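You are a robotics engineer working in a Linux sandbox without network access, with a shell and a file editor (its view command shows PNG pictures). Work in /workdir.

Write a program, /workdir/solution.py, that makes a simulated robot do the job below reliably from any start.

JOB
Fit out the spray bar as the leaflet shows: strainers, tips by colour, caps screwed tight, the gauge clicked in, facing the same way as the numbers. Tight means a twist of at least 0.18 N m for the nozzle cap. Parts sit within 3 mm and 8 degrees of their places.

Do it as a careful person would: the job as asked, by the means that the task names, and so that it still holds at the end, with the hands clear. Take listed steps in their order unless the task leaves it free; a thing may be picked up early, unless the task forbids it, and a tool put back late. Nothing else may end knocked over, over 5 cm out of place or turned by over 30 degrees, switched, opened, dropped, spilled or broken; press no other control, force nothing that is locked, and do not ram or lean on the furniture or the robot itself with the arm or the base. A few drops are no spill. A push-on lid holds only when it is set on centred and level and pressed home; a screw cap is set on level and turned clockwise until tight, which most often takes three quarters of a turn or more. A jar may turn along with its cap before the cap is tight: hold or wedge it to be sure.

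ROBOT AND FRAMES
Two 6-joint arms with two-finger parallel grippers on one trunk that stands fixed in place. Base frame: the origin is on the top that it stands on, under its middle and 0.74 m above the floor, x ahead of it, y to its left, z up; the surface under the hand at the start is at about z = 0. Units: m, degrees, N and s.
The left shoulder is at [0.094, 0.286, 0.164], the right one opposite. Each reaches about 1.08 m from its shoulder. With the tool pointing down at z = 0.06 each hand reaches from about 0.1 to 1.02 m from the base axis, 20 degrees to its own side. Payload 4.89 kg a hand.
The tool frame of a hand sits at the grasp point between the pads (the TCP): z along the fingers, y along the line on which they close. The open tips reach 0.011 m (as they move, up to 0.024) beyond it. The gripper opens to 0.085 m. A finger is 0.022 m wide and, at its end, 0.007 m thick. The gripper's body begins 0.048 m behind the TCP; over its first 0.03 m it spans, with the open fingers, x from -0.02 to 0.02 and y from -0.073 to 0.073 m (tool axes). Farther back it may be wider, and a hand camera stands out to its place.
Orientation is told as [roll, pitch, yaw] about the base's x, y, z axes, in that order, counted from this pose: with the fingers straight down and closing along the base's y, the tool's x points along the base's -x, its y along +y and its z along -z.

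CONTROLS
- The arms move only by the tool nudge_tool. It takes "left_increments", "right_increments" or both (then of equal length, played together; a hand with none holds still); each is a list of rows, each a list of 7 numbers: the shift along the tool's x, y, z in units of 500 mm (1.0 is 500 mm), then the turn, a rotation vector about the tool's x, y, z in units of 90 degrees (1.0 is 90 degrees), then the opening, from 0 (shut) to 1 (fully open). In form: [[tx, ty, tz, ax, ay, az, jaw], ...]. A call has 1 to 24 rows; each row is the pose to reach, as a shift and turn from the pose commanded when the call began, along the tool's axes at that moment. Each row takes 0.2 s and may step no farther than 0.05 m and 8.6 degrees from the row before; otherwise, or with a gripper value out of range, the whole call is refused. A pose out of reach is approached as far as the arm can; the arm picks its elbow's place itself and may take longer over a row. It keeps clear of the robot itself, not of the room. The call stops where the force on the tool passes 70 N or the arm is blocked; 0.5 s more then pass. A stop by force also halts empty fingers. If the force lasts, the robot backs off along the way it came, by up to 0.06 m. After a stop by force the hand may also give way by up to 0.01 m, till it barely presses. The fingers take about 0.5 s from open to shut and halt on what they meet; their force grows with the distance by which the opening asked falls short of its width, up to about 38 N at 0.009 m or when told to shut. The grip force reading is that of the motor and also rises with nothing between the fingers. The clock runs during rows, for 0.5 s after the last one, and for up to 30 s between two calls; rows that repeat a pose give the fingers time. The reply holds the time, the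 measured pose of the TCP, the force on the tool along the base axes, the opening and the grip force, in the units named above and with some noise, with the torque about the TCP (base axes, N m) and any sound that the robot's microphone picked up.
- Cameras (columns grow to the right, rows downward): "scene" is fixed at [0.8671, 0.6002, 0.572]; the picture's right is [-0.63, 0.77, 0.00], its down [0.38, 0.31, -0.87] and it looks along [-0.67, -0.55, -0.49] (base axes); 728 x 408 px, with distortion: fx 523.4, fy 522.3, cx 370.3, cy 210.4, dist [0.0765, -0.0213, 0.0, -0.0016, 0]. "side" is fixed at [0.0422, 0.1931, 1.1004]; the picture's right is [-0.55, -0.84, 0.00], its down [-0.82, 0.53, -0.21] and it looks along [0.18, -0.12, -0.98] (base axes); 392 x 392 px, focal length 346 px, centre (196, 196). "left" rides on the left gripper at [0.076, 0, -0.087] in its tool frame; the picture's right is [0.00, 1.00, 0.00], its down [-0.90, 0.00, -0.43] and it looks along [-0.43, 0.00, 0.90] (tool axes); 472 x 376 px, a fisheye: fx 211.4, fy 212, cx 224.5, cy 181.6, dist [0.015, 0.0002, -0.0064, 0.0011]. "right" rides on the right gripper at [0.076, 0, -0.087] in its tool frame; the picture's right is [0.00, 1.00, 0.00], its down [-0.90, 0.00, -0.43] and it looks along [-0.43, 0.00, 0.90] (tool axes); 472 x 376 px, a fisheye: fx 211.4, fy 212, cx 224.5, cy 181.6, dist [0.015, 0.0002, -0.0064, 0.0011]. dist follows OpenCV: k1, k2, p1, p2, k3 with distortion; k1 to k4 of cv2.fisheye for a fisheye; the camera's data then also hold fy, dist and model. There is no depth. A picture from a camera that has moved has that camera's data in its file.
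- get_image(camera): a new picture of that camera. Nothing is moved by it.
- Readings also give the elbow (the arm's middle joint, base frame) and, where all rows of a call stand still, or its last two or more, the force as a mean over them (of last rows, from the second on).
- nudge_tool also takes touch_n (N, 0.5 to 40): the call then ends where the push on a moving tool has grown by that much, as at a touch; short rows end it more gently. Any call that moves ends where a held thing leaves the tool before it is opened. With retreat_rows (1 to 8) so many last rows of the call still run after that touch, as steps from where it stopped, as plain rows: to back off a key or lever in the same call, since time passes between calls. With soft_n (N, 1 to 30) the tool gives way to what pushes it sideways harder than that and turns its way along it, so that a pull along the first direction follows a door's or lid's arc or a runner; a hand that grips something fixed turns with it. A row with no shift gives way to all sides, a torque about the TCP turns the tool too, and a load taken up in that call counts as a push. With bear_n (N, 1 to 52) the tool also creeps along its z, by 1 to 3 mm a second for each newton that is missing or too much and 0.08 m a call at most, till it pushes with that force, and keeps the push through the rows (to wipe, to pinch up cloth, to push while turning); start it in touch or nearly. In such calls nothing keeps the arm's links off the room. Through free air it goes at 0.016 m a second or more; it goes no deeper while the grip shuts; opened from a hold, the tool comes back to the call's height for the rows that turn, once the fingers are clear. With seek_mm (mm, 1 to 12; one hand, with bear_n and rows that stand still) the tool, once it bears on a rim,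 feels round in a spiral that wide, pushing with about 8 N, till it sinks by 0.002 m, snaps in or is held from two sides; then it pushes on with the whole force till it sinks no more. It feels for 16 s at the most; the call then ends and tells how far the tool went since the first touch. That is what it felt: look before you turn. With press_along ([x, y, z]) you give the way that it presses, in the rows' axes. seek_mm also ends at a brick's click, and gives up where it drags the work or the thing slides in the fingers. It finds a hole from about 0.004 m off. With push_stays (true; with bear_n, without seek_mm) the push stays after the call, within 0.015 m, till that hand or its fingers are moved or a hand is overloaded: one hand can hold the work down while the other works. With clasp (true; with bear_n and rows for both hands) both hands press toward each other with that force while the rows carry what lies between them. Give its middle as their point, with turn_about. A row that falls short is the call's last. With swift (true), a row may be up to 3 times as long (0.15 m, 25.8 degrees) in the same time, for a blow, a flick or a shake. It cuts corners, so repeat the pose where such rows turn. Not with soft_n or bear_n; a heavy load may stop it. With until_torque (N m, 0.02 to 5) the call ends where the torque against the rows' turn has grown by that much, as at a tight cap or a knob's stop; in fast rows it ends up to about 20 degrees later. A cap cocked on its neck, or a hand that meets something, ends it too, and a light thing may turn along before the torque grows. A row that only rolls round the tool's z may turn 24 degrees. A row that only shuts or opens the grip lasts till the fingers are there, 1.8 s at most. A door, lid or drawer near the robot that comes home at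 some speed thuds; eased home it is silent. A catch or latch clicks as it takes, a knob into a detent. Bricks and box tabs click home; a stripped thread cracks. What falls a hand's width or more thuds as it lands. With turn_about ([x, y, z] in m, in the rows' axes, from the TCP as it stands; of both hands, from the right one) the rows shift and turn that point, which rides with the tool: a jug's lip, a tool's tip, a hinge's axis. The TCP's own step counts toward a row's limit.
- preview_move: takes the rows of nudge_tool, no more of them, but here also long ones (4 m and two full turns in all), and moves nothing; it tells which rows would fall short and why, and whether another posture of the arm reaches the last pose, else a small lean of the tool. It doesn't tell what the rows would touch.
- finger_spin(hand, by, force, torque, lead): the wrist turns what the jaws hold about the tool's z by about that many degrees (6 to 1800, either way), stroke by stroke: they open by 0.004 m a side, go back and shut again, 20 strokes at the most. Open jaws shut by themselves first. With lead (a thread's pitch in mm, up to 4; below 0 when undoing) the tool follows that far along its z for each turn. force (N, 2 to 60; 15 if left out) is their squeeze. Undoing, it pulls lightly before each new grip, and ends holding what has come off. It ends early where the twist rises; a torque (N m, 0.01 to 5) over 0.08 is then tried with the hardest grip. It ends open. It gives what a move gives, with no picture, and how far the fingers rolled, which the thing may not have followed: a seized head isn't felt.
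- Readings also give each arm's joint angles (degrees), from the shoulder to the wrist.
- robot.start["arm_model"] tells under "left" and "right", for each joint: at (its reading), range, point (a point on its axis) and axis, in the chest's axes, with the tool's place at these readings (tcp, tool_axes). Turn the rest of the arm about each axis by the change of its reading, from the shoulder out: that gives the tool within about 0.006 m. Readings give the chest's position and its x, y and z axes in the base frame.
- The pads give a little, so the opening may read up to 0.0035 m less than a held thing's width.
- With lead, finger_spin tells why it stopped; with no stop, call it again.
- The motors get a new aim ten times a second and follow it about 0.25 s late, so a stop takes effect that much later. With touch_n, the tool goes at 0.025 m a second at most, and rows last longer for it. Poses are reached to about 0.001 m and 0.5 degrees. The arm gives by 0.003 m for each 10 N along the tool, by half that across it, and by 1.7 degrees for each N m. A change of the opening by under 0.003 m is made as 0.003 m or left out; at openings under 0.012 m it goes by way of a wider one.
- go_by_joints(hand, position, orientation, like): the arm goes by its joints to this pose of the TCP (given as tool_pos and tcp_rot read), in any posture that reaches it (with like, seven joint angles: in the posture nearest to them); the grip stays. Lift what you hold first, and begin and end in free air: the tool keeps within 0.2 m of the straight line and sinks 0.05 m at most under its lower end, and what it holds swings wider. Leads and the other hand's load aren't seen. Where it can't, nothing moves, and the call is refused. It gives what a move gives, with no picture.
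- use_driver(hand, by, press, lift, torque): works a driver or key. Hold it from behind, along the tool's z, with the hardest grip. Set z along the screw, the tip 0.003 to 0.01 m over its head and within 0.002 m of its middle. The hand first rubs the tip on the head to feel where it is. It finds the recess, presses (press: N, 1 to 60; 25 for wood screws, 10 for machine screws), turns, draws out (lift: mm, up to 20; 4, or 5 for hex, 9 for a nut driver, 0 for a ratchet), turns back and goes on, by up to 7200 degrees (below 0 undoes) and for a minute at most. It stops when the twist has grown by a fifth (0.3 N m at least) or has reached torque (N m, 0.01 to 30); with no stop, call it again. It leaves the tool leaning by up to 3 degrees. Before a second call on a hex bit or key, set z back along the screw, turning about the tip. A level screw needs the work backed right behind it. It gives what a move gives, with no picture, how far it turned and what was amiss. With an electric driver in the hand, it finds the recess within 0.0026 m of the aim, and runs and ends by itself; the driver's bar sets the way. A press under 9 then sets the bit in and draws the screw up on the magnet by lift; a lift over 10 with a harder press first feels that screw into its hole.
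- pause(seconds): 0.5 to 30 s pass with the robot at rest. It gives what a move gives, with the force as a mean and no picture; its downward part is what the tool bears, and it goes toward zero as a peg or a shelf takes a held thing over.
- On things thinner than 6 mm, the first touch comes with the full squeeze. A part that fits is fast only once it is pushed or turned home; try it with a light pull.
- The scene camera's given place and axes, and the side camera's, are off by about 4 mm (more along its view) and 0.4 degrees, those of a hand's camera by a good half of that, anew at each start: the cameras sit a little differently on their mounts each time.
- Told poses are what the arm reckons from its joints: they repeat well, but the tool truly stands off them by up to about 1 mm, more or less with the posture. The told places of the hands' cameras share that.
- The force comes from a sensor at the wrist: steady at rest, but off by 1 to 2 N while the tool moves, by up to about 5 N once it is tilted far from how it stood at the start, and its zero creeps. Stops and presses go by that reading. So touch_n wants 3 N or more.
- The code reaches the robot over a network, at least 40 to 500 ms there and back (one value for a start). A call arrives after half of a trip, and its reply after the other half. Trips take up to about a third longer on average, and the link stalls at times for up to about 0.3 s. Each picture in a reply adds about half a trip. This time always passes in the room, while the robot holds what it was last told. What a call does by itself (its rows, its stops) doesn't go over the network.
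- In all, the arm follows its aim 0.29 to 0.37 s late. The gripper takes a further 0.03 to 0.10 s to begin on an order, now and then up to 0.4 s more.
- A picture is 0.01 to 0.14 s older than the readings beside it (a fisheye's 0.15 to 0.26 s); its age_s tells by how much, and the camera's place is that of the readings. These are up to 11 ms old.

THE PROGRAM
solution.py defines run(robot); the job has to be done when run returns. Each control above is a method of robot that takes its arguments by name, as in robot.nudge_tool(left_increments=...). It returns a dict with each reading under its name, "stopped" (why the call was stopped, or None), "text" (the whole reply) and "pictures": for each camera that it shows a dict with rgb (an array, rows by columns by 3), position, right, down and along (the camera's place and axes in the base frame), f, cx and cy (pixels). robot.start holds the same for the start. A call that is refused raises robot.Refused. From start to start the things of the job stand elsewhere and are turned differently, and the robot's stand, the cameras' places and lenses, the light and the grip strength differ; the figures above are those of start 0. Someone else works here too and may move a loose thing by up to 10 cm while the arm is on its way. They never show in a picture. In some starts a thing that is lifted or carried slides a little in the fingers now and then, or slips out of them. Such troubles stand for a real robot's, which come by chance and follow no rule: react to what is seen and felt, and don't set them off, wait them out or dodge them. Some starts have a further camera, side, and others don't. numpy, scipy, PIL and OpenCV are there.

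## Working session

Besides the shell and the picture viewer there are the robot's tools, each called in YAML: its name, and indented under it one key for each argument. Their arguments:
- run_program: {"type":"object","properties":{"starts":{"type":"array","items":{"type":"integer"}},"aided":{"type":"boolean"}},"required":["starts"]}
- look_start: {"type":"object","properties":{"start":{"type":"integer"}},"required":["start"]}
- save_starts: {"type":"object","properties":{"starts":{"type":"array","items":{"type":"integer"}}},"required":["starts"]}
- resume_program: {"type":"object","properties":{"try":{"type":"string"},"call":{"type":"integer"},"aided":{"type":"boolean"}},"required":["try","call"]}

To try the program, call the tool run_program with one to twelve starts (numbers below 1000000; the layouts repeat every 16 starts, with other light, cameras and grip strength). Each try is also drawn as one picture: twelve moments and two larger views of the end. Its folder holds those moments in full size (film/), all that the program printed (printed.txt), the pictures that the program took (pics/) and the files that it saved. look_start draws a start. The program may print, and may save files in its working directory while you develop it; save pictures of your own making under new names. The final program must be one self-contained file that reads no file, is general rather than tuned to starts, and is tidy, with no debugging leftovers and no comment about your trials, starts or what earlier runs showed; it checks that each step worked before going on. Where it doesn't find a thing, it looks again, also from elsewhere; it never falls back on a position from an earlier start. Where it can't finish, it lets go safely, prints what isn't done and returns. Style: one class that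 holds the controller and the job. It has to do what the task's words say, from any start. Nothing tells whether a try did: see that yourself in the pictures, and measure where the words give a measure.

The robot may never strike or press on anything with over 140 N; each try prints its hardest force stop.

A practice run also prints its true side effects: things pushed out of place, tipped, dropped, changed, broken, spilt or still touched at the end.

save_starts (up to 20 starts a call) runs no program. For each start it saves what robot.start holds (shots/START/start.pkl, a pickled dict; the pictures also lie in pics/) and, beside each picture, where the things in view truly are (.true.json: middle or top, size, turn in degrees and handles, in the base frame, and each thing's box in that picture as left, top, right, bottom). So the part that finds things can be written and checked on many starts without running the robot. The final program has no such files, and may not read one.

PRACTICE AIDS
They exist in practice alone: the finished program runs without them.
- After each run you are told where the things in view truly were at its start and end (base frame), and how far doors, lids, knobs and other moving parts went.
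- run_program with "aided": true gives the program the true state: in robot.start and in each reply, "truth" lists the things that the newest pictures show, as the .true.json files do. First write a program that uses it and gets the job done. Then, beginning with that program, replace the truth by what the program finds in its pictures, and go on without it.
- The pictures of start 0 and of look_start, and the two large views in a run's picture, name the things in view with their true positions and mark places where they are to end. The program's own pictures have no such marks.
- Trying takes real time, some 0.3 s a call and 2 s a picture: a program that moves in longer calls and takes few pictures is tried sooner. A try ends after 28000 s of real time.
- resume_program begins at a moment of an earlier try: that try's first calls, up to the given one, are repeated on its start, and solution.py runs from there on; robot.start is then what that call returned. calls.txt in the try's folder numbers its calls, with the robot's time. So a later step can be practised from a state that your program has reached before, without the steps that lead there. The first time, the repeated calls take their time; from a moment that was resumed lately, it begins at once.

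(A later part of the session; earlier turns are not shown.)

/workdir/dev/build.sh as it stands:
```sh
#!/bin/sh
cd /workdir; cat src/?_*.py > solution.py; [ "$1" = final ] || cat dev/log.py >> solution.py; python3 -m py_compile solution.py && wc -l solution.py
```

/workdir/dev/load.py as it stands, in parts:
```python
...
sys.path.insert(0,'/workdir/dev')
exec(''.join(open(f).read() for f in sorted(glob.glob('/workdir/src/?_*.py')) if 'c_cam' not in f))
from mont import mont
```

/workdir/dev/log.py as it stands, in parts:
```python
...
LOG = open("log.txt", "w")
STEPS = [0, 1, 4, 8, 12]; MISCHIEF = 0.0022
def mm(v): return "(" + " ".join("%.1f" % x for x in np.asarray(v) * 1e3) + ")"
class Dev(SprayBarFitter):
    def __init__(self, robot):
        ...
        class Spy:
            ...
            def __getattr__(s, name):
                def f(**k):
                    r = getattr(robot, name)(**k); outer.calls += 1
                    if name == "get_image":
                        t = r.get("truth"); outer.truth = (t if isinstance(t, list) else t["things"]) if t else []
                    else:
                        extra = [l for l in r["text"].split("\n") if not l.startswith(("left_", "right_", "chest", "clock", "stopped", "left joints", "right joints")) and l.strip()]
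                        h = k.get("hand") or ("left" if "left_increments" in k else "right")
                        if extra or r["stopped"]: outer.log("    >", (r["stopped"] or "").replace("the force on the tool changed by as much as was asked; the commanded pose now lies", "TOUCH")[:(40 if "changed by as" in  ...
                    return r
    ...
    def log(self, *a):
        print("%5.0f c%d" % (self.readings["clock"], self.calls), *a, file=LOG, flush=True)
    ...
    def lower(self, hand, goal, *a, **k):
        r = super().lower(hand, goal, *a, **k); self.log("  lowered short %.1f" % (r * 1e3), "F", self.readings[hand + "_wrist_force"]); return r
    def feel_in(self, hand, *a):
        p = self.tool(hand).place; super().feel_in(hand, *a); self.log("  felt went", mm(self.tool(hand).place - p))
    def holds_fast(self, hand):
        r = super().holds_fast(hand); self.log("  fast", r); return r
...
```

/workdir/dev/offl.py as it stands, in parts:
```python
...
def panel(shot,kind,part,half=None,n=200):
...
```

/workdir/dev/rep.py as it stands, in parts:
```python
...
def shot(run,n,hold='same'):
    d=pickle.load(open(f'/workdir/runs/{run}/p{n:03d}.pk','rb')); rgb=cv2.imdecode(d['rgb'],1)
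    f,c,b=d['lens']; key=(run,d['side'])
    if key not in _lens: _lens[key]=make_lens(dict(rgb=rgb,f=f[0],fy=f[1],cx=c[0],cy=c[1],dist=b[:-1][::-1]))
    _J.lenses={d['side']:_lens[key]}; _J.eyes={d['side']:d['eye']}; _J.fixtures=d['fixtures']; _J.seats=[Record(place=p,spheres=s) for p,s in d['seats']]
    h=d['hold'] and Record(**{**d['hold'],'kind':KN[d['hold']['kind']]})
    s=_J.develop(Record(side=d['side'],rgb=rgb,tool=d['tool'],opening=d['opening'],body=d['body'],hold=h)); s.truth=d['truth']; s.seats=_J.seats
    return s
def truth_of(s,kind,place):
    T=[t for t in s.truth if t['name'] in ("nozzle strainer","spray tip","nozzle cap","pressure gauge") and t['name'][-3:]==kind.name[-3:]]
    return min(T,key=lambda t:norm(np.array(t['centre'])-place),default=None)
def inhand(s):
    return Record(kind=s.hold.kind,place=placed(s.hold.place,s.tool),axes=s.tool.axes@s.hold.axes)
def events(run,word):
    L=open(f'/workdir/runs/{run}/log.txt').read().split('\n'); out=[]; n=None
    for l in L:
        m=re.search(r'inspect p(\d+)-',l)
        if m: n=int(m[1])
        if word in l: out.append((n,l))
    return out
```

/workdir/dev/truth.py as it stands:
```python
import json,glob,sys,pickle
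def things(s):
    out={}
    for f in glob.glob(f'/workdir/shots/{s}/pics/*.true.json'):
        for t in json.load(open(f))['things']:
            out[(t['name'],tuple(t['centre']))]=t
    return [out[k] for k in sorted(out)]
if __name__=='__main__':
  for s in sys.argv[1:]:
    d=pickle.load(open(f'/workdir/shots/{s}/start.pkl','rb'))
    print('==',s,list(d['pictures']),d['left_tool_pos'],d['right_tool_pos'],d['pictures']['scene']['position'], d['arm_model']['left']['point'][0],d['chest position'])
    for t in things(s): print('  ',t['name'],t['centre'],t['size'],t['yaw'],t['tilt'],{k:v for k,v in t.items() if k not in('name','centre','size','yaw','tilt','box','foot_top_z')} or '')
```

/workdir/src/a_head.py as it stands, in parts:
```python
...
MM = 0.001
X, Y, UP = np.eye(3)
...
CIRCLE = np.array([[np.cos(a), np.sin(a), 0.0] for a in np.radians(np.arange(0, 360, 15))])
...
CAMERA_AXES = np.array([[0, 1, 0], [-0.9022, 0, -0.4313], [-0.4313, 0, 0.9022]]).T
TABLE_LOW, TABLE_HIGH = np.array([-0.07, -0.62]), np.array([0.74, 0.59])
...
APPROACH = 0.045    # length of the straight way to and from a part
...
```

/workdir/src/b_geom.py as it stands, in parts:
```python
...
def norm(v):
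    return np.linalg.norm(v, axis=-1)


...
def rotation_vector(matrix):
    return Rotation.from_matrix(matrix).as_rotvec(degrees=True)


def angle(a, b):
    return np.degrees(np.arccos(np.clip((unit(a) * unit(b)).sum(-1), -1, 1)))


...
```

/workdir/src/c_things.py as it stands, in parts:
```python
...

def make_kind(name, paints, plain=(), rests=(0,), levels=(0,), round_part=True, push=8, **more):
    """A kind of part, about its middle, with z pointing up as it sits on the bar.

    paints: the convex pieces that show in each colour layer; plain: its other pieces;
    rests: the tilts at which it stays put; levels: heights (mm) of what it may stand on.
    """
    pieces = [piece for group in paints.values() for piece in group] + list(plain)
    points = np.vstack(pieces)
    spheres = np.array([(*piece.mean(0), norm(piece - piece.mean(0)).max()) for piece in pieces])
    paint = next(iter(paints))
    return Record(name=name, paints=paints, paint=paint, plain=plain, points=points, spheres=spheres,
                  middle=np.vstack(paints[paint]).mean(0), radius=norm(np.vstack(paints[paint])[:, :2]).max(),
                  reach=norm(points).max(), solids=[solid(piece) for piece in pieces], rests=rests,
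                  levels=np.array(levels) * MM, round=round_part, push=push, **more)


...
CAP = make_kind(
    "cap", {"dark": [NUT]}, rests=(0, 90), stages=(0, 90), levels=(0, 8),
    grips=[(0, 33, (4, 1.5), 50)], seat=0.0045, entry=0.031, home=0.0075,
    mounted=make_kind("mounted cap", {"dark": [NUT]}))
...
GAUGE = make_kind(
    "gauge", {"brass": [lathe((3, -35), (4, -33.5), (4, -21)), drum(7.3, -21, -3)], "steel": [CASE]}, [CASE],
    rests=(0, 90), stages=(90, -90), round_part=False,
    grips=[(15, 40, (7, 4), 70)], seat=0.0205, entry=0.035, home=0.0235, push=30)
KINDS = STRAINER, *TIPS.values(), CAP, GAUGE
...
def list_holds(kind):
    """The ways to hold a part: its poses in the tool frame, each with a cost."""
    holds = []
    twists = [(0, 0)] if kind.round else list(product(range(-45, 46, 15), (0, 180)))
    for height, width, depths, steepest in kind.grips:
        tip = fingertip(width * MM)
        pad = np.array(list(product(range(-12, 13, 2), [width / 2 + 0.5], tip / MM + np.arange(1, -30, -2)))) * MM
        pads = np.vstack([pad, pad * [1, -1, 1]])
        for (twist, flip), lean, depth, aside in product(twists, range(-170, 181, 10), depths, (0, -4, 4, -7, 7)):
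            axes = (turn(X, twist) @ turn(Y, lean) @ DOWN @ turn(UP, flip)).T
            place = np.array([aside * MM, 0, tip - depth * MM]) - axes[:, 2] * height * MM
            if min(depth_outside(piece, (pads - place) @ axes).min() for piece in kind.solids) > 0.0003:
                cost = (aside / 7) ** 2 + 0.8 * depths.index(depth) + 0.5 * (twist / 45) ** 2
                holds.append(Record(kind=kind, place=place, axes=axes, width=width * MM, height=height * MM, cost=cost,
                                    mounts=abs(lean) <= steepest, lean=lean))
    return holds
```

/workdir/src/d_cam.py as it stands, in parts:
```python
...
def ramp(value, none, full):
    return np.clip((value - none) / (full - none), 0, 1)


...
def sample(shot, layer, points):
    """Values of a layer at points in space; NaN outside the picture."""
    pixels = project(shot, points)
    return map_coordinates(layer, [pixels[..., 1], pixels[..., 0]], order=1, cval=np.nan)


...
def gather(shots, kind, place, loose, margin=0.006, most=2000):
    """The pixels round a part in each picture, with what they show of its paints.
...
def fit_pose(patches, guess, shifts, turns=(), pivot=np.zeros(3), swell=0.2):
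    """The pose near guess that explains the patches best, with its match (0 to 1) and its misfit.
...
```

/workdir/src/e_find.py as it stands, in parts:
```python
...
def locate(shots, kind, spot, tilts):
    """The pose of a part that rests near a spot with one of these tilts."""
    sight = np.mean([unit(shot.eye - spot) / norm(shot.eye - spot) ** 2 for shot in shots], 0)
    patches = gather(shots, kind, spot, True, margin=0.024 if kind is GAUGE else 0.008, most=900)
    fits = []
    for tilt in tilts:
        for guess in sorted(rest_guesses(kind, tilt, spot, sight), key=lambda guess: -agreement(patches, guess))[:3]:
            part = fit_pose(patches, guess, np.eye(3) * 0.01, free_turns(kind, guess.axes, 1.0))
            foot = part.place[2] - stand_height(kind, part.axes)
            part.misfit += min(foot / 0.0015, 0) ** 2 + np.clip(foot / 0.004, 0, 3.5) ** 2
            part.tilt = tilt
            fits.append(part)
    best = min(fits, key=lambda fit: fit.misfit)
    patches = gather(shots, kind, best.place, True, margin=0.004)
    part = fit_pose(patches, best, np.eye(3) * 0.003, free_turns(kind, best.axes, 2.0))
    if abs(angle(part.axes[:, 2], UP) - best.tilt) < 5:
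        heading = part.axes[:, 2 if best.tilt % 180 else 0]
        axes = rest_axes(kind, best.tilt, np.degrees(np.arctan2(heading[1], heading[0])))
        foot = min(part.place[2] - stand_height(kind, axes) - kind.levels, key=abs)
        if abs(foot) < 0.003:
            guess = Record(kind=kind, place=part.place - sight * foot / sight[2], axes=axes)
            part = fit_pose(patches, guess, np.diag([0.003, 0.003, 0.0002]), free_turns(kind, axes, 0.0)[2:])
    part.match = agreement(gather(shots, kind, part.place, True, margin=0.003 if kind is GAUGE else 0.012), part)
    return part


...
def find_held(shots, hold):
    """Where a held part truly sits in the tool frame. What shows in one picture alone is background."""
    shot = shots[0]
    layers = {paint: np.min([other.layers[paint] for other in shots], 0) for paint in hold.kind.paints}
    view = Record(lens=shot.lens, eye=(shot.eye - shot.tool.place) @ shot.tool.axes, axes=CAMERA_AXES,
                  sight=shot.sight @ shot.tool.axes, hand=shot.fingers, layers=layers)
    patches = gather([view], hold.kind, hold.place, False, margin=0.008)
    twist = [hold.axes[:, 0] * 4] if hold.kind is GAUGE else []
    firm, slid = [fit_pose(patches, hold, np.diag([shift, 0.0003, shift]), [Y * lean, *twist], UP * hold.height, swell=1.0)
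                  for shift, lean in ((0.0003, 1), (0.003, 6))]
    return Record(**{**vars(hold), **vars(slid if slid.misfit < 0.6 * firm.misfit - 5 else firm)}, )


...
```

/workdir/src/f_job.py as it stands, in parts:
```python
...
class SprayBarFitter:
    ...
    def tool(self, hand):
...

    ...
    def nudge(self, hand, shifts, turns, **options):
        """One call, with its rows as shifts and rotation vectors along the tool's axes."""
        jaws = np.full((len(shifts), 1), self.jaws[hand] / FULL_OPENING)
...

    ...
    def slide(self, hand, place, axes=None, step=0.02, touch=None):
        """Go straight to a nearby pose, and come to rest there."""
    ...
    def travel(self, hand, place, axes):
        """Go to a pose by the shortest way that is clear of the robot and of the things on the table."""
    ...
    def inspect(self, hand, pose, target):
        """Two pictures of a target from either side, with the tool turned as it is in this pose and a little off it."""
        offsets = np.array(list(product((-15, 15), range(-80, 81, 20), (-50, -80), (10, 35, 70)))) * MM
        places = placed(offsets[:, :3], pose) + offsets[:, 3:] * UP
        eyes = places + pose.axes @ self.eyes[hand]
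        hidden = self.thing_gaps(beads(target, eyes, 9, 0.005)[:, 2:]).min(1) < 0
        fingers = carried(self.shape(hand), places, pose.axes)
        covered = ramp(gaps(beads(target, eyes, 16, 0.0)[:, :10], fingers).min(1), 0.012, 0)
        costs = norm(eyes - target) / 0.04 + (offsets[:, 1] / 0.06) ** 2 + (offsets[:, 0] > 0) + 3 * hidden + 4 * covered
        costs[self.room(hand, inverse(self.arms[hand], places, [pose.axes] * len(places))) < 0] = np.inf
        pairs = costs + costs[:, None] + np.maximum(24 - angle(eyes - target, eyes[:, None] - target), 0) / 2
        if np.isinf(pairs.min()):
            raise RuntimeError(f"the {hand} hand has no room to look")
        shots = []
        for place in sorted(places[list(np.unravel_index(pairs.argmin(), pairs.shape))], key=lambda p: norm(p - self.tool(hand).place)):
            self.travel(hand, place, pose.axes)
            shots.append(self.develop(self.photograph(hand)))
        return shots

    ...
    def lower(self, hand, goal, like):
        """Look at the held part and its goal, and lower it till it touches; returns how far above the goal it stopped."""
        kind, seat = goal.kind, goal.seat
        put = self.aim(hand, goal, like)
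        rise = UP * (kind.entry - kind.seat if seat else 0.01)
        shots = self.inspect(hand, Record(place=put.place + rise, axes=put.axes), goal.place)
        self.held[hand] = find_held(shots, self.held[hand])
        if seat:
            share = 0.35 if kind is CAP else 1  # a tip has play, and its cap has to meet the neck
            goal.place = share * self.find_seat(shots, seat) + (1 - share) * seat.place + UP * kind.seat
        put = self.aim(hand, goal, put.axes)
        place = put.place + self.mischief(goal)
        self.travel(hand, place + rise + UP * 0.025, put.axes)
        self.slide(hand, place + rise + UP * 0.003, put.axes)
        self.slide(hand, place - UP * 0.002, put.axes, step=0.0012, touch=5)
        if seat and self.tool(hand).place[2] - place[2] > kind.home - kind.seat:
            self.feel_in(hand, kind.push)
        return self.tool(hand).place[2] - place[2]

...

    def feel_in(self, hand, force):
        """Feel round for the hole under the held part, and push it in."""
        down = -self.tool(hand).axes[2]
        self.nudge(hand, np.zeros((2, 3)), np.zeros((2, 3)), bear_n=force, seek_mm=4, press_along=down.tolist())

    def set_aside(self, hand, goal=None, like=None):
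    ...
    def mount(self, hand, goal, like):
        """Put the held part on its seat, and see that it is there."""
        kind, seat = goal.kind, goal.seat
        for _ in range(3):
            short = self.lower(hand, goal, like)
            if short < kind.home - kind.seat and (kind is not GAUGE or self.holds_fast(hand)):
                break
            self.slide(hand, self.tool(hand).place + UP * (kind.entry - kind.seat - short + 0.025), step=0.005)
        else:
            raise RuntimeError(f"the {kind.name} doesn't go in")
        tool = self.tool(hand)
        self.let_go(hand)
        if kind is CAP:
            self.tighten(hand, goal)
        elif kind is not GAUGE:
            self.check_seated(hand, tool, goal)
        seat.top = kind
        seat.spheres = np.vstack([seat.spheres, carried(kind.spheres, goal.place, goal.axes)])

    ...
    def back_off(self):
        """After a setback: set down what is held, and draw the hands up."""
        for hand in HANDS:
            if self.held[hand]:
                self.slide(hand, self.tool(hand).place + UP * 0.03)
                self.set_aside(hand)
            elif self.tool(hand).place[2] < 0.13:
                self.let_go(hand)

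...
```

```bash
cd /workdir && sed -n '/== cap/,/== gauge/p' runs/012_start11/log.txt | grep -v inspect | cut -c12-260 | sed 's/the commanded pose is now the measured one//'; sed -n '/== cap/,/== gauge/p' runs/012_start13/log.txt | grep -v inspect | cut -c12-260| sed 's/the commanded pose is now the measured one//'; grep -h "upright socket" runs/012_*/log.txt | cut -c12-
```

```text
== cap 1 try 0 real 433
  plan right c3.1(2.2 0.6 0.3) lean30 w33 tilt 30>30 
  locate cap (220.0 -331.9 17.6) t0 h0 m0.97 TRUE-est (0.0 -0.1 0.4) t0 y8
  plan right c5.2(2.8 0.6 1.8) lean30 w33 tilt 30>30 
  closed op 33.6 off (0.2 -0.1 0.3)
  held d (0.1 0.0 0.1) turn [0.  0.3 0. ] m0.86 tilt 0.3 TRUE-old(tool) (-0.5 0.4 0.6) t0 y143
  upright mounted tip (300.8 36.0 83.4) m0.96 d (-0.3 1.6 -0.4) TRUE-est (-0.8 0.0 0.6) t0 y-28
  mischief 3
    > stopped in row 18 (right hand): TOUCH on  F [-0.9, -0.1, -0.7] op 0.0336
    >  the right tool went since the first touch: [0.0049, -0.0033, -0.0025] F [-3.8, 1.6, 4.6] op 0.0336
  felt went (4.9 -3.3 -2.7)
  lowered short 8.9 F [-3.8, 1.6, 4.6]
  held d (-0.1 0.0 -0.1) turn [ 0. -0.  0.] m0.86 tilt 0.2 TRUE-old(tool) (-1.5 0.3 -1.1) t21 y146
  upright mounted tip (301.1 34.9 83.6) m0.96 d (0.1 0.5 -0.2) TRUE-est (-0.1 0.1 0.4) t0 y-17
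    > stopped in row 16 (right hand): TOUCH on  F [-0.5, -0.3, -0.2] op 0.0336
    > stopped in row 2 (right hand): it sank and bears again, or is held from two sides;  the right tool went since the first touch: [-0.002, -0.0021, -0.0062] F [0.5, 0.4, -0.8] op 0.0332
  felt went (-2.2 -1.9 -6.2)
  lowered short 9.5 F [0.5, 0.4, -0.8]
  held d (-0.1 0.0 -0.1) turn [0.  0.1 0. ] m0.86 tilt 0.3 TRUE-old(tool) (0.1 0.1 -1.0) t8 y148
  upright mounted tip (299.5 35.1 83.0) m0.96 d (-1.5 0.7 -0.8) TRUE-est (-0.5 -0.1 1.0) t0 y-17
  lowered short -0.5 F [-2.8, -1.6, 1.7]
  upright mounted cap (300.3 34.9 80.2) m0.84 d (-0.3 0.2 1.2) TRUE-est (-0.3 0.1 -1.2) t0 y148
  closed op 33.2 off (0.5 -0.2 0.3)
    >  fingers rolled: 720.0|strokes: 5 F [-0.1, -0.1, -0.4] op 0.05
    > the twist at the wrist rose to the torque asked for fingers rolled: 368.0|strokes: 5 F [0.5, 0.1, -0.5] op 0.0492
== gauge 5 try 0 real 780
= cap 1 try 0 real 252
 plan right c5.3(2.5 1.0 1.8) lean40 w33 tilt 40>40 
 locate cap (214.9 -385.8 17.6) t0 h0 m0.99 TRUE-est (0.1 -0.2 0.4) t0 y-78
 plan right c6.0(3.2 1.0 1.8) lean40 w33 tilt 40>40 
 closed op 34.0 off (-0.0 -0.2 0.2)
 held d (0.1 -0.1 0.1) turn [0. 0. 0.] m0.86 tilt 0.1 TRUE-old(tool) (-0.3 0.2 -0.5) t0 y-48
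 upright mounted tip (298.9 83.6 83.8) m0.97 d (-0.7 -1.7 -0.0) TRUE-est (0.1 0.4 0.2) t0 y-34
 mischief 139
   > stopped in row 19 (right hand): TOUCH on  F [-2.3, 1.5, 1.5] op 0.034
   > stopped in row 2 (right hand): it sank and bears again, or is held from two sides;  the right tool went since the first touch: [0.0029, -0.0003, -0.0078] F [-3.7, 0.9, 0.7] op 0.034
 felt went (3.2 -0.1 -7.7)
 lowered short 3.6 F [-3.7, 0.9, 0.7]
  held d (-0.0 -0.0 -0.0) turn [ 0. -0.  0.] m0.86 tilt 0.2 TRUE-old(tool) (0.3 0.5 -0.3) t1 y-49
  upright mounted tip (300.3 85.4 83.6) m0.97 d (0.7 0.1 -0.2) TRUE-est (0.7 0.6 0.4) t0 y-33
    > stopped in row 3 (right hand): TOUCH on   F [-2.7, 1.2, 1.0] op 0.034
  lowered short -0.1 F [-2.7, 1.2, 1.0]
  upright mounted cap (299.5 84.4 80.0) m0.85 d (-0.3 -1.0 1.0) TRUE-est (0.5 0.6 -1.0) t0 y-49
  closed op 34.0 off (-0.4 0.3 0.4)
    >  fingers rolled: 720.0|strokes: 6 F [-0.1, -1.0, 0.7] op 0.0508
    > the twist at the wrist rose to the torque asked for fingers rolled: 378.0|strokes: 5 F [-0.2, -0.9, 0.6] op 0.0512
== gauge 5 try 0 real 504
  upright socket (299.1 -172.4 74.5) m0.93 d (0.2 1.1 -0.0) 
  upright socket (299.3 -222.5 74.5) m0.93 d (-0.7 -0.0 -0.0) 
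  upright socket (299.6 -172.2 74.4) m0.93 d (0.5 -0.0 -0.1) 
  upright socket (299.1 -172.3 74.4) m0.93 d (0.4 1.0 -0.1) 
  upright socket (299.4 -172.3 74.4) m0.90 d (0.6 -0.6 -0.1) 
  upright socket (251.0 -222.0 74.1) m0.95 d (3.3 -0.0 -0.4) 
  upright socket (299.9 -170.9 74.4) m0.90 d (1.2 2.5 -0.1) 
  upright socket (300.4 -172.2 74.2) m0.96 d (1.1 -0.1 -0.3) 
  upright socket (301.0 -172.3 73.9) m0.96 d (2.4 0.5 -0.6) 
  upright socket (299.8 -172.2 74.0) m0.93 d (1.1 0.4 -0.5) 
  upright socket (300.0 -272.1 74.3) m0.92 d (0.8 -1.3 -0.2) 
  upright socket (249.8 -173.4 74.3) m0.91 d (2.3 1.2 -0.2) 
```

```bash
cd /workdir && export OMP_NUM_THREADS=1 && grep -A1 "inspect" runs/012_start2/log.txt | grep -B1 "locate gauge" | cut -c1-100; grep stock runs/012_start2/log.txt | cut -c1-200; cat > dev/t12.py <<'EOF'
exec(open('/workdir/dev/rep.py').read())
def full(s,paints,sc=1):
    al=np.zeros(s.rgb.shape,np.uint8)
    for i,pn in enumerate(paints): al[...,1+i]=s.layers[pn]*255
    al[...,0]=s.hand*160+np.isfinite(s.depth)*90
    return np.hstack([s.rgb[:,:,::-1],al])
if __name__=='__main__':
    rows=[]
    for a in sys.argv[1:]:
        run,n,p=a.split(':'); rows.append(np.hstack([full(shot(run,int(n)+k),p.split(',')) for k in (0,1)]))
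    cv2.imwrite('/workdir/v/a.png',np.vstack(rows))
EOF
python3 dev/t12.py 012_start2:29:brass,steel 012_start7:23:dark
```

```text
  330 c115   inspect p29-30 [[-22, 38, -57], [-21, -40, -57]]
  330 c115   locate gauge (431.4 -258.9 31.4) t11 h-72 m0.51 TRUE-est (2.6 -14.1 -20.4) t90 y16
--
  369 c131   inspect p35-36 [[-6, 21, -86], [16, -60, -67]]
  369 c131   locate gauge (434.2 -273.8 11.0) t90 h-76 m0.97 TRUE-est (-0.2 0.8 0.0) t90 y16
   22 c12 stock p4 eyes ['(3.3 1.9 -2.1)', '(-2.3 0.3 1.1)'] socket (247.7 -222.0 74.5) gau[432, -274]0.95 cap[168, -369]0.96 red[380, 149]0.88 str[149, 159]0.88 str[123, 199]0.82
  352 c126 stock p34 eyes ['(3.3 1.9 -2.1)', '(-2.3 0.3 1.1)'] socket (247.7 -222.0 74.5) gau[432, -274]0.76
```

View /workdir/v/a.png

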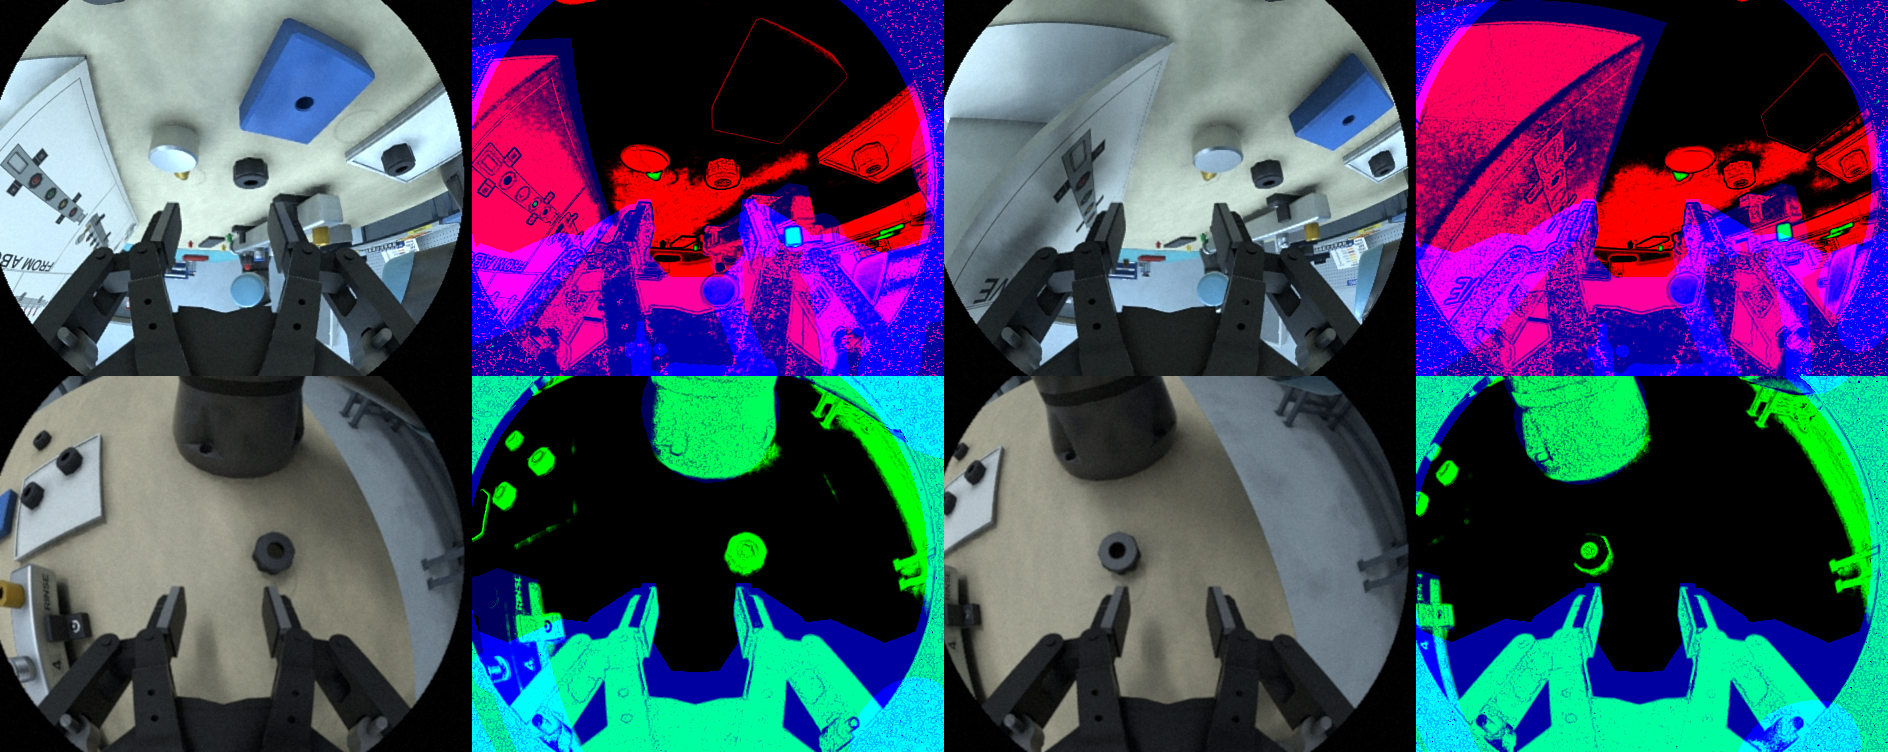

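```bash
cd /workdir && export OMP_NUM_THREADS=1 && cat > dev/t13.py <<'EOF'
exec(open('/workdir/dev/rep.py').read())
# statistics of cap top colour vs shadows, over all close pictures in which truth has caps standing
def feats(s):
    ground = s.eye[:2] - s.sight[..., :2] * (s.eye[2] / np.minimum(s.sight[..., 2:], -MM))
    table = ((ground > TABLE_LOW) & (ground < TABLE_HIGH)).all(-1) & ~s.hand & np.isinf(s.depth)
    tc=np.median(s.rgb[table],0)
    r,g,b=np.moveaxis(cv2.GaussianBlur(s.rgb.astype(np.float32),(0,0),0.5)/tc,2,0)
    return (r+g+b)/3,(b-r)/(b+r+0.08),(b-g)/(b+g+0.08),tc
for run in sorted(glob.glob('runs/012_*')):
    run=run[5:]; out=[]
    for n,l in events(run,'locate cap'):
      for k in (0,1):
        s=shot(run,n+k); li,co,bg,tc=feats(s); p=np.array(re.search(r'\((.*?)\)',l)[1].split(),float)*MM
        t=np.array(truth_of(s,CAP,p)['centre']); pts=t+CIRCLE*0.011+UP*0.0092; tb=t*[1,1,0]+CIRCLE*0.03
        out.append('top l%.2f c%.2f bg%.2f d%.2f | round l%.2f c%.2f'%(*[np.median(sample(s,a,pts)) for a in (li,co,bg,s.layers['dark'])],*[np.median(sample(s,a,tb)) for a in (li,co)]))
    print(run[9:],tc,'   '.join(out))
EOF
python3 dev/t13.py
```

```text
10 [141. 142. 124.] top l0.34 c0.13 bg0.09 d1.00 | round l0.89 c-0.01   top l0.55 c0.12 bg0.08 d1.00 | round l1.01 c-0.01
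11 [170. 183. 171.] top l0.53 c0.14 bg0.10 d1.00 | round l1.24 c0.10   top l0.34 c0.12 bg0.08 d1.00 | round l1.04 c0.08
12 [130. 132. 113.] top l0.33 c0.12 bg0.08 d1.00 | round l1.08 c0.08   top l0.48 c0.14 bg0.09 d1.00 | round l1.23 c0.10
13 [157. 157. 129.] top l0.34 c0.13 bg0.09 d1.00 | round l1.10 c0.10   top l0.34 c0.13 bg0.09 d1.00 | round l1.05 c0.10
14 [139. 146. 135.] top l0.32 c0.12 bg0.09 d1.00 | round l1.08 c0.08   top l0.54 c0.13 bg0.09 d0.96 | round l1.22 c0.09
2 [154. 173. 166.] top l0.23 c0.15 bg0.10 d1.00 | round l1.02 c0.07   top l0.28 c0.18 bg0.11 d1.00 | round l1.20 c0.10
3 [105. 113. 104.] top l0.17 c0.20 bg0.12 d1.00 | round l0.68 c0.01   top l0.24 c0.18 bg0.11 d1.00 | round l0.81 c-0.01
4 [151. 155. 140.] top l0.24 c0.15 bg0.10 d1.00 | round l1.04 c0.08   top l0.31 c0.15 bg0.10 d1.00 | round l1.19 c0.10
5 [137. 142. 125.] top l0.37 c0.12 bg0.09 d1.00 | round l1.07 c0.10   top l0.49 c0.15 bg0.10 d1.00 | round l1.21 c0.12
6 [141. 146. 129.] top l0.34 c0.13 bg0.08 d1.00 | round l1.00 c0.09   top l0.59 c0.13 bg0.09 d0.48 | round l0.98 c0.09
7 [121. 125. 113.] top l0.36 c0.13 bg0.09 d1.00 | round l0.81 c-0.02   top l0.71 c0.11 bg0.08 d0.00 | round l1.00 c-0.02
9 [137. 145. 128.] top l0.37 c0.12 bg0.08 d1.00 | round l1.07 c0.10   top l0.40 c0.14 bg0.10 d1.00 | round l1.10 c0.11
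```

```bash
cd /workdir && export OMP_NUM_THREADS=1 && cat > dev/t9.py <<'EOF'
exec(open('/workdir/dev/rep.py').read())
def view_of(shots,hold):
    shot = shots[0]
    layers = {paint: np.min([other.layers[paint] for other in shots], 0) for paint in hold.kind.paints}
    return Record(lens=shot.lens, eye=(shot.eye - shot.tool.place) @ shot.tool.axes, axes=CAMERA_AXES, sight=shot.sight @ shot.tool.axes, hand=shot.fingers, fingers=shot.fingers, layers=layers, rgb=shot.rgb, depth=np.full(shot.depth.shape,np.inf))
if __name__=='__main__':
  P=[]
  for run in sys.argv[2:]:
    for n,l in events(run,'held d'):
        ss=[shot(run,n),shot(run,n+1)]; h=ss[0].hold
        if h.kind.name[-3:] not in sys.argv[1]: continue
        t=truth_of(ss[1],h.kind,inhand(ss[1]).place); tool=ss[1].tool; T=(np.array(t['centre'])-tool.place)@tool.axes-h.place
        v=view_of(ss,h); patches=gather([v],h.kind,h.place,False,margin=0.008)
        firm,slid=[fit_pose(patches,h,np.diag([sh,0.0003,sh]),[Y*le],UP*h.height,swell=1.0) for sh,le in ((0.0003,1),(0.003,6))]
        print(run[9:],n,h.kind.name[-3:],h.lean,'firm %.0f slid %.0f'%(firm.misfit,slid.misfit),((slid.place-h.place)*1e3).round(1),rotation_vector(slid.axes@h.axes.T)[1].round(),'T',(T*1e3).round(1),t['tilt'])
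        P.append(panel(v,h.kind,h,n=150))
  while len(P)%5: P.append(P[0]*0)
  cv2.imwrite('v/a.png',np.vstack([np.hstack(P[k:k+5]) for k in range(0,len(P),5)]))
EOF
python3 dev/t9.py cap,tip 012_start6 012_start7 012_start11 012_start13 012_start2 012_start3 012_start4 012_start12
```

```text
6 19 tip 10 firm 31 slid 17 [0.1 0.  2.2] 1.0 T [-1.  -0.1  3. ] 0
6 25 cap 30 firm 154 slid 153 [ 0.2 -0.   0.1] 0.0 T [-0.6  0.1  0.5] 0
7 19 tip -10 firm 47 slid 45 [-1.   0.2  1. ] 2.0 T [ 0.2  0.2 -0.4] 0
7 25 cap 30 firm 183 slid 176 [ 0.2 -0.2 -1.6] -2.0 T [ 1.9 -0.3 -3.3] 2
11 19 tip -90 firm 18 slid 16 [-0.7 -0.1  0.2] -1.0 T [-0.6 -0.9 -0.7] 42
11 21 tip -90 firm 3 slid 3 [-0.2 -0.1  0.4] 0.0 T [0.5 0.5 0.3] 109
11 25 tip 90 firm 7 slid 5 [-0.7 -0.1  1.4] -4.0 T [-0.1  0.1 -0.2] 42
11 29 tip 40 firm 70 slid 68 [-1.2  0.2  0.7] 0.0 T [-1.  -0.3  0.6] 3
11 35 cap 30 firm 167 slid 166 [ 0.3  0.  -0. ] 2.0 T [-0.5  0.4  0.6] 0
11 37 cap 30 firm 168 slid 167 [ 0.1  0.  -0.6] 0.0 T [-1.5  0.3 -1.1] 21
11 39 cap 30 firm 173 slid 173 [ 0.1  0.  -0.4] 0.0 T [ 0.1  0.1 -1. ] 8
13 19 tip 10 firm 41 slid 39 [-0.3  0.   1.2] -1.0 T [ 0.1 -0.7  0.3] 0
13 25 cap 40 firm 164 slid 163 [ 0.1 -0.1  0.2] 0.0 T [-0.3  0.2 -0.5] 0
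13 27 cap 40 firm 165 slid 165 [-0.  -0.  -0.1] -0.0 T [ 0.3  0.5 -0.3] 1
2 19 tip 0 firm 21 slid 19 [-0.7 -0.   1.2] -4.0 T [ 0.5  0.1 -0.3] 0
2 25 cap -40 firm 35 slid 34 [-0.2  0.  -0.1] 2.0 T [-0.4  0.6  0.8] 0
3 19 tip 0 firm 22 slid 20 [-0.9  0.   0.6] -2.0 T [ 0.  -0.1 -0.4] 1
3 25 cap -40 firm 34 slid 30 [ 0.3 -0.1  0. ] 4.0 T [-0.2 -0.6  0.9] 0
4 23 tip 10 firm 24 slid 21 [-1.3 -0.1  0.9] -0.0 T [ 0.2  0.4 -0.8] 1
4 29 cap -30 firm 20 slid 19 [-0.2 -0.1 -0.1] 2.0 T [ 0.1 -0.   0. ] 0
12 19 tip 0 firm 29 slid 27 [-1.2 -0.   1. ] -4.0 T [-0.7 -0.7  0.6] 1
12 25 cap 40 firm 154 slid 151 [ 0.5 -0.   0.2] -1.0 T [ 0.3 -0.4  1.6] 0
```

View /workdir/v/a.png

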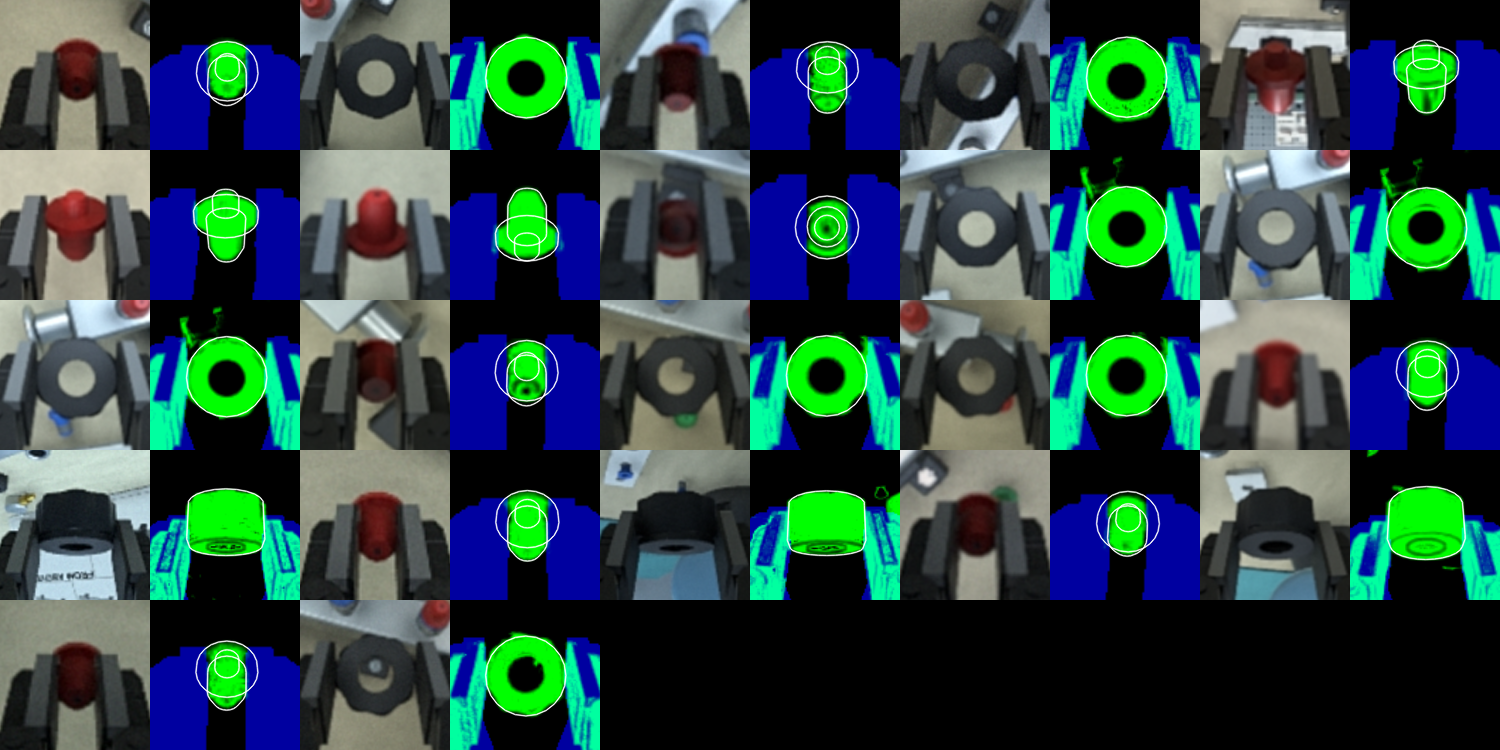

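```bash
cd /workdir && export OMP_NUM_THREADS=1 && cat > dev/ed.py <<'EOF'
def sub(f,a,b):
    s=open(f).read(); assert s.count(a)==1,(f,s.count(a),a); open(f,'w').write(s.replace(a,b))
H,G,T,C,F,J=['/workdir/src/'+n+'.py' for n in ('a_head','b_geom','c_things','d_cam','e_find','f_job')]; L='/workdir/dev/log.py'
EOF
python3 - <<'EOF'
exec(open('dev/ed.py').read())
sub(F,'if abs(foot) < 0.003:','if foot < 0.003:')
sub(F,'**vars(slid if slid.misfit < 0.6 * firm.misfit - 5 else firm)}, )','**vars(slid if slid.misfit < firm.misfit - 8 else firm)})')
sub(T,"+ 0.5 * (twist / 45) ** 2\n","+ 0.5 * (twist / 45) ** 2\n                cost += kind is GAUGE and axes[0, 2] > 0.1  # the case would hide the stem from the camera\n")
sub(J,'''        costs = norm(eyes - target) / 0.04 + (offsets[:, 1] / 0.06) ** 2 + (offsets[:, 0] > 0) + 3 * hidden + 4 * covered
''','''        costs = norm(eyes - target) / 0.04 + (offsets[:, 1] / 0.06) ** 2 + (offsets[:, 0] > 0)
        costs += 3 * hidden + 4 * covered + 4 * ramp(angle(eyes - target, UP), 48, 75)
''')
sub(J,'''        self.travel(hand, place + rise + UP * 0.025, put.axes)
        self.slide(hand, place + rise + UP * 0.003, put.axes)
''','''        self.travel(hand, place + rise + UP * 0.03, put.axes)
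        self.slide(hand, place + rise + UP * 0.01, put.axes)
''')
sub(J,'''        self.nudge(hand, np.zeros((2, 3)), np.zeros((2, 3)), bear_n=force, seek_mm=4, press_along=down.tolist())
''','''        self.nudge(hand, np.zeros((2, 3)), np.zeros((2, 3)), bear_n=kind.push, seek_mm=kind.seek, press_along=down.tolist())
''')
sub(J,'def feel_in(self, hand, force):','def feel_in(self, hand, kind):')
sub(J,'self.feel_in(hand, kind.push)','self.feel_in(hand, kind)')
sub(J,'if seat and self.tool(hand).place[2] - place[2] > kind.home - kind.seat:','if seat and (kind is GAUGE or self.tool(hand).place[2] - place[2] > kind.home - kind.seat):')
sub(T,'push=8, **more','push=8, seek=3, **more')
sub(T,'push=push, **more','push=push, seek=seek, **more')
sub(T,'home=0.0235, push=30','push=30, seek=5')
sub(J,'''        for _ in range(3):
            short = self.lower(hand, goal, like)
            if short < kind.home - kind.seat and (kind is not GAUGE or self.holds_fast(hand)):
                break
            self.slide(hand, self.tool(hand).place + UP * (kind.entry - kind.seat - short + 0.025), step=0.005)
        else:
            raise RuntimeError(f"the {kind.name} doesn't go in")
''','''        short = self.lower(hand, goal, like)
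        if not (self.holds_fast(hand) if kind is GAUGE else short < kind.home - kind.seat):
            raise RuntimeError(f"the {kind.name} doesn't go in")
''')
sub(J,'''                self.slide(hand, self.tool(hand).place + UP * 0.03)
''','''                self.slide(hand, self.tool(hand).place + UP * APPROACH, step=0.005)
''')
sub(L,'STEPS = [0, 1, 4, 8, 12]; MISCHIEF = 0.0022','STEPS = []; MISCHIEF = 0')
sub(L,'''extra = [l for''','''if name == "finger_spin" and not getattr(outer, "told", 0): outer.told = 1; outer.log([k for k in r if not k.startswith(("left", "right"))])
                        extra = [l for''')
sub(L,'''[:(40 if "changed by as" in (r["stopped"] or "") else 300)]''','''.replace("the commanded pose is now the measured one", "")[:(40 if "changed by as" in (r["stopped"] or "") else 300)]''')
EOF
dev/build.sh; python3 dev/dry.py 2 9 14 | grep "gauge\|FAIL"
```

```text
1390 solution.pyTraceback (most recent call last):
  File "/workdir/dev/dry.py", line 30, in <module>
    t0=time.time(); J=setup(s); print('==',s,'setup %.1f'%(time.time()-t0),J.seats[4].place.round(3),J.free_spots()[:,:2].round(2).tolist()); t0=time.time(); n={}
                                                                                                     ~~~~~~~~~~~~~~^^^^^^
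TypeError: list indices must be integers or slices, not tuple
```

```bash
cd /workdir && export OMP_NUM_THREADS=1 && sed -i 's/J.free_spots()\[:,:2\]/np.array(J.free_spots())[:,:2]/' dev/dry.py && (python3 dev/dry.py 0 1 2 3 4 5 6 7 > v/a.txt & python3 dev/dry.py 8 9 10 11 12 13 14 15 > v/b.txt; wait); cat v/a.txt v/b.txt | grep "gauge\|FAIL"
```

```text
   gauge [449 -82  11] 90 r c4.7(1.9,2.5,0.4) lean-50 w40 tilt40>52 0.1s
   gauge [ 488 -341   11] 90 r c4.9(1.4,2.3,1.3) lean-60 w40 tilt30>60 0.1s
   gauge [ 434 -273   11] 90 r c4.8(1.9,1.6,1.3) lean-50 w40 tilt40>50 0.1s
   gauge [ 433 -374   35] 0 r c0.9(0.6,0.3,0.1) lean0 w40 tilt15>15 0.3s
   gauge [ 474 -406   11] 90 r c7.1(1.8,3.7,1.6) lean-40 w40 tilt50>57 0.1s
   gauge [ 557 -336   11] 90 r c5.0(2.1,2.5,0.4) lean-50 w40 tilt40>52 0.1s
   gauge [ 335 -318   11] 90 r c7.0(2.4,3.5,1.1) lean40 w40 tilt50>42 0.1s
   gauge [ 539 -324   11] 90 r c9.4(4.8,3.0,1.6) lean-40 w40 tilt50>57 0.1s
   gauge [ 409 -181   11] 90 r c5.2(0.6,3.4,1.2) lean-60 w40 tilt30>61 0.1s
   gauge [ 327 -211   11] 90 r c5.4(1.7,1.6,2.1) lean-50 w40 tilt40>50 0.1s
   gauge [ 406 -193   11] 90 r c4.4(1.6,1.7,1.1) lean-40 w40 tilt50>42 0.1s
   gauge [ 548 -310   11] 90 r c5.3(2.1,1.8,1.4) lean-50 w40 tilt40>52 0.1s
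   gauge [ 434 -459   11] 90 r c5.0(2.0,1.0,2.0) lean-40 w40 tilt50>40 0.1s
   gauge [ 576 -239   11] 90 r c4.8(1.9,1.6,1.3) lean-50 w40 tilt40>50 0.1s
   gauge [ 526 -264   11] 90 r c5.4(2.3,1.8,1.4) lean-50 w40 tilt40>52 0.1s
   gauge [ 438 -276   11] 90 r c4.4(1.6,1.7,1.1) lean-40 w40 tilt50>42 0.1s
```

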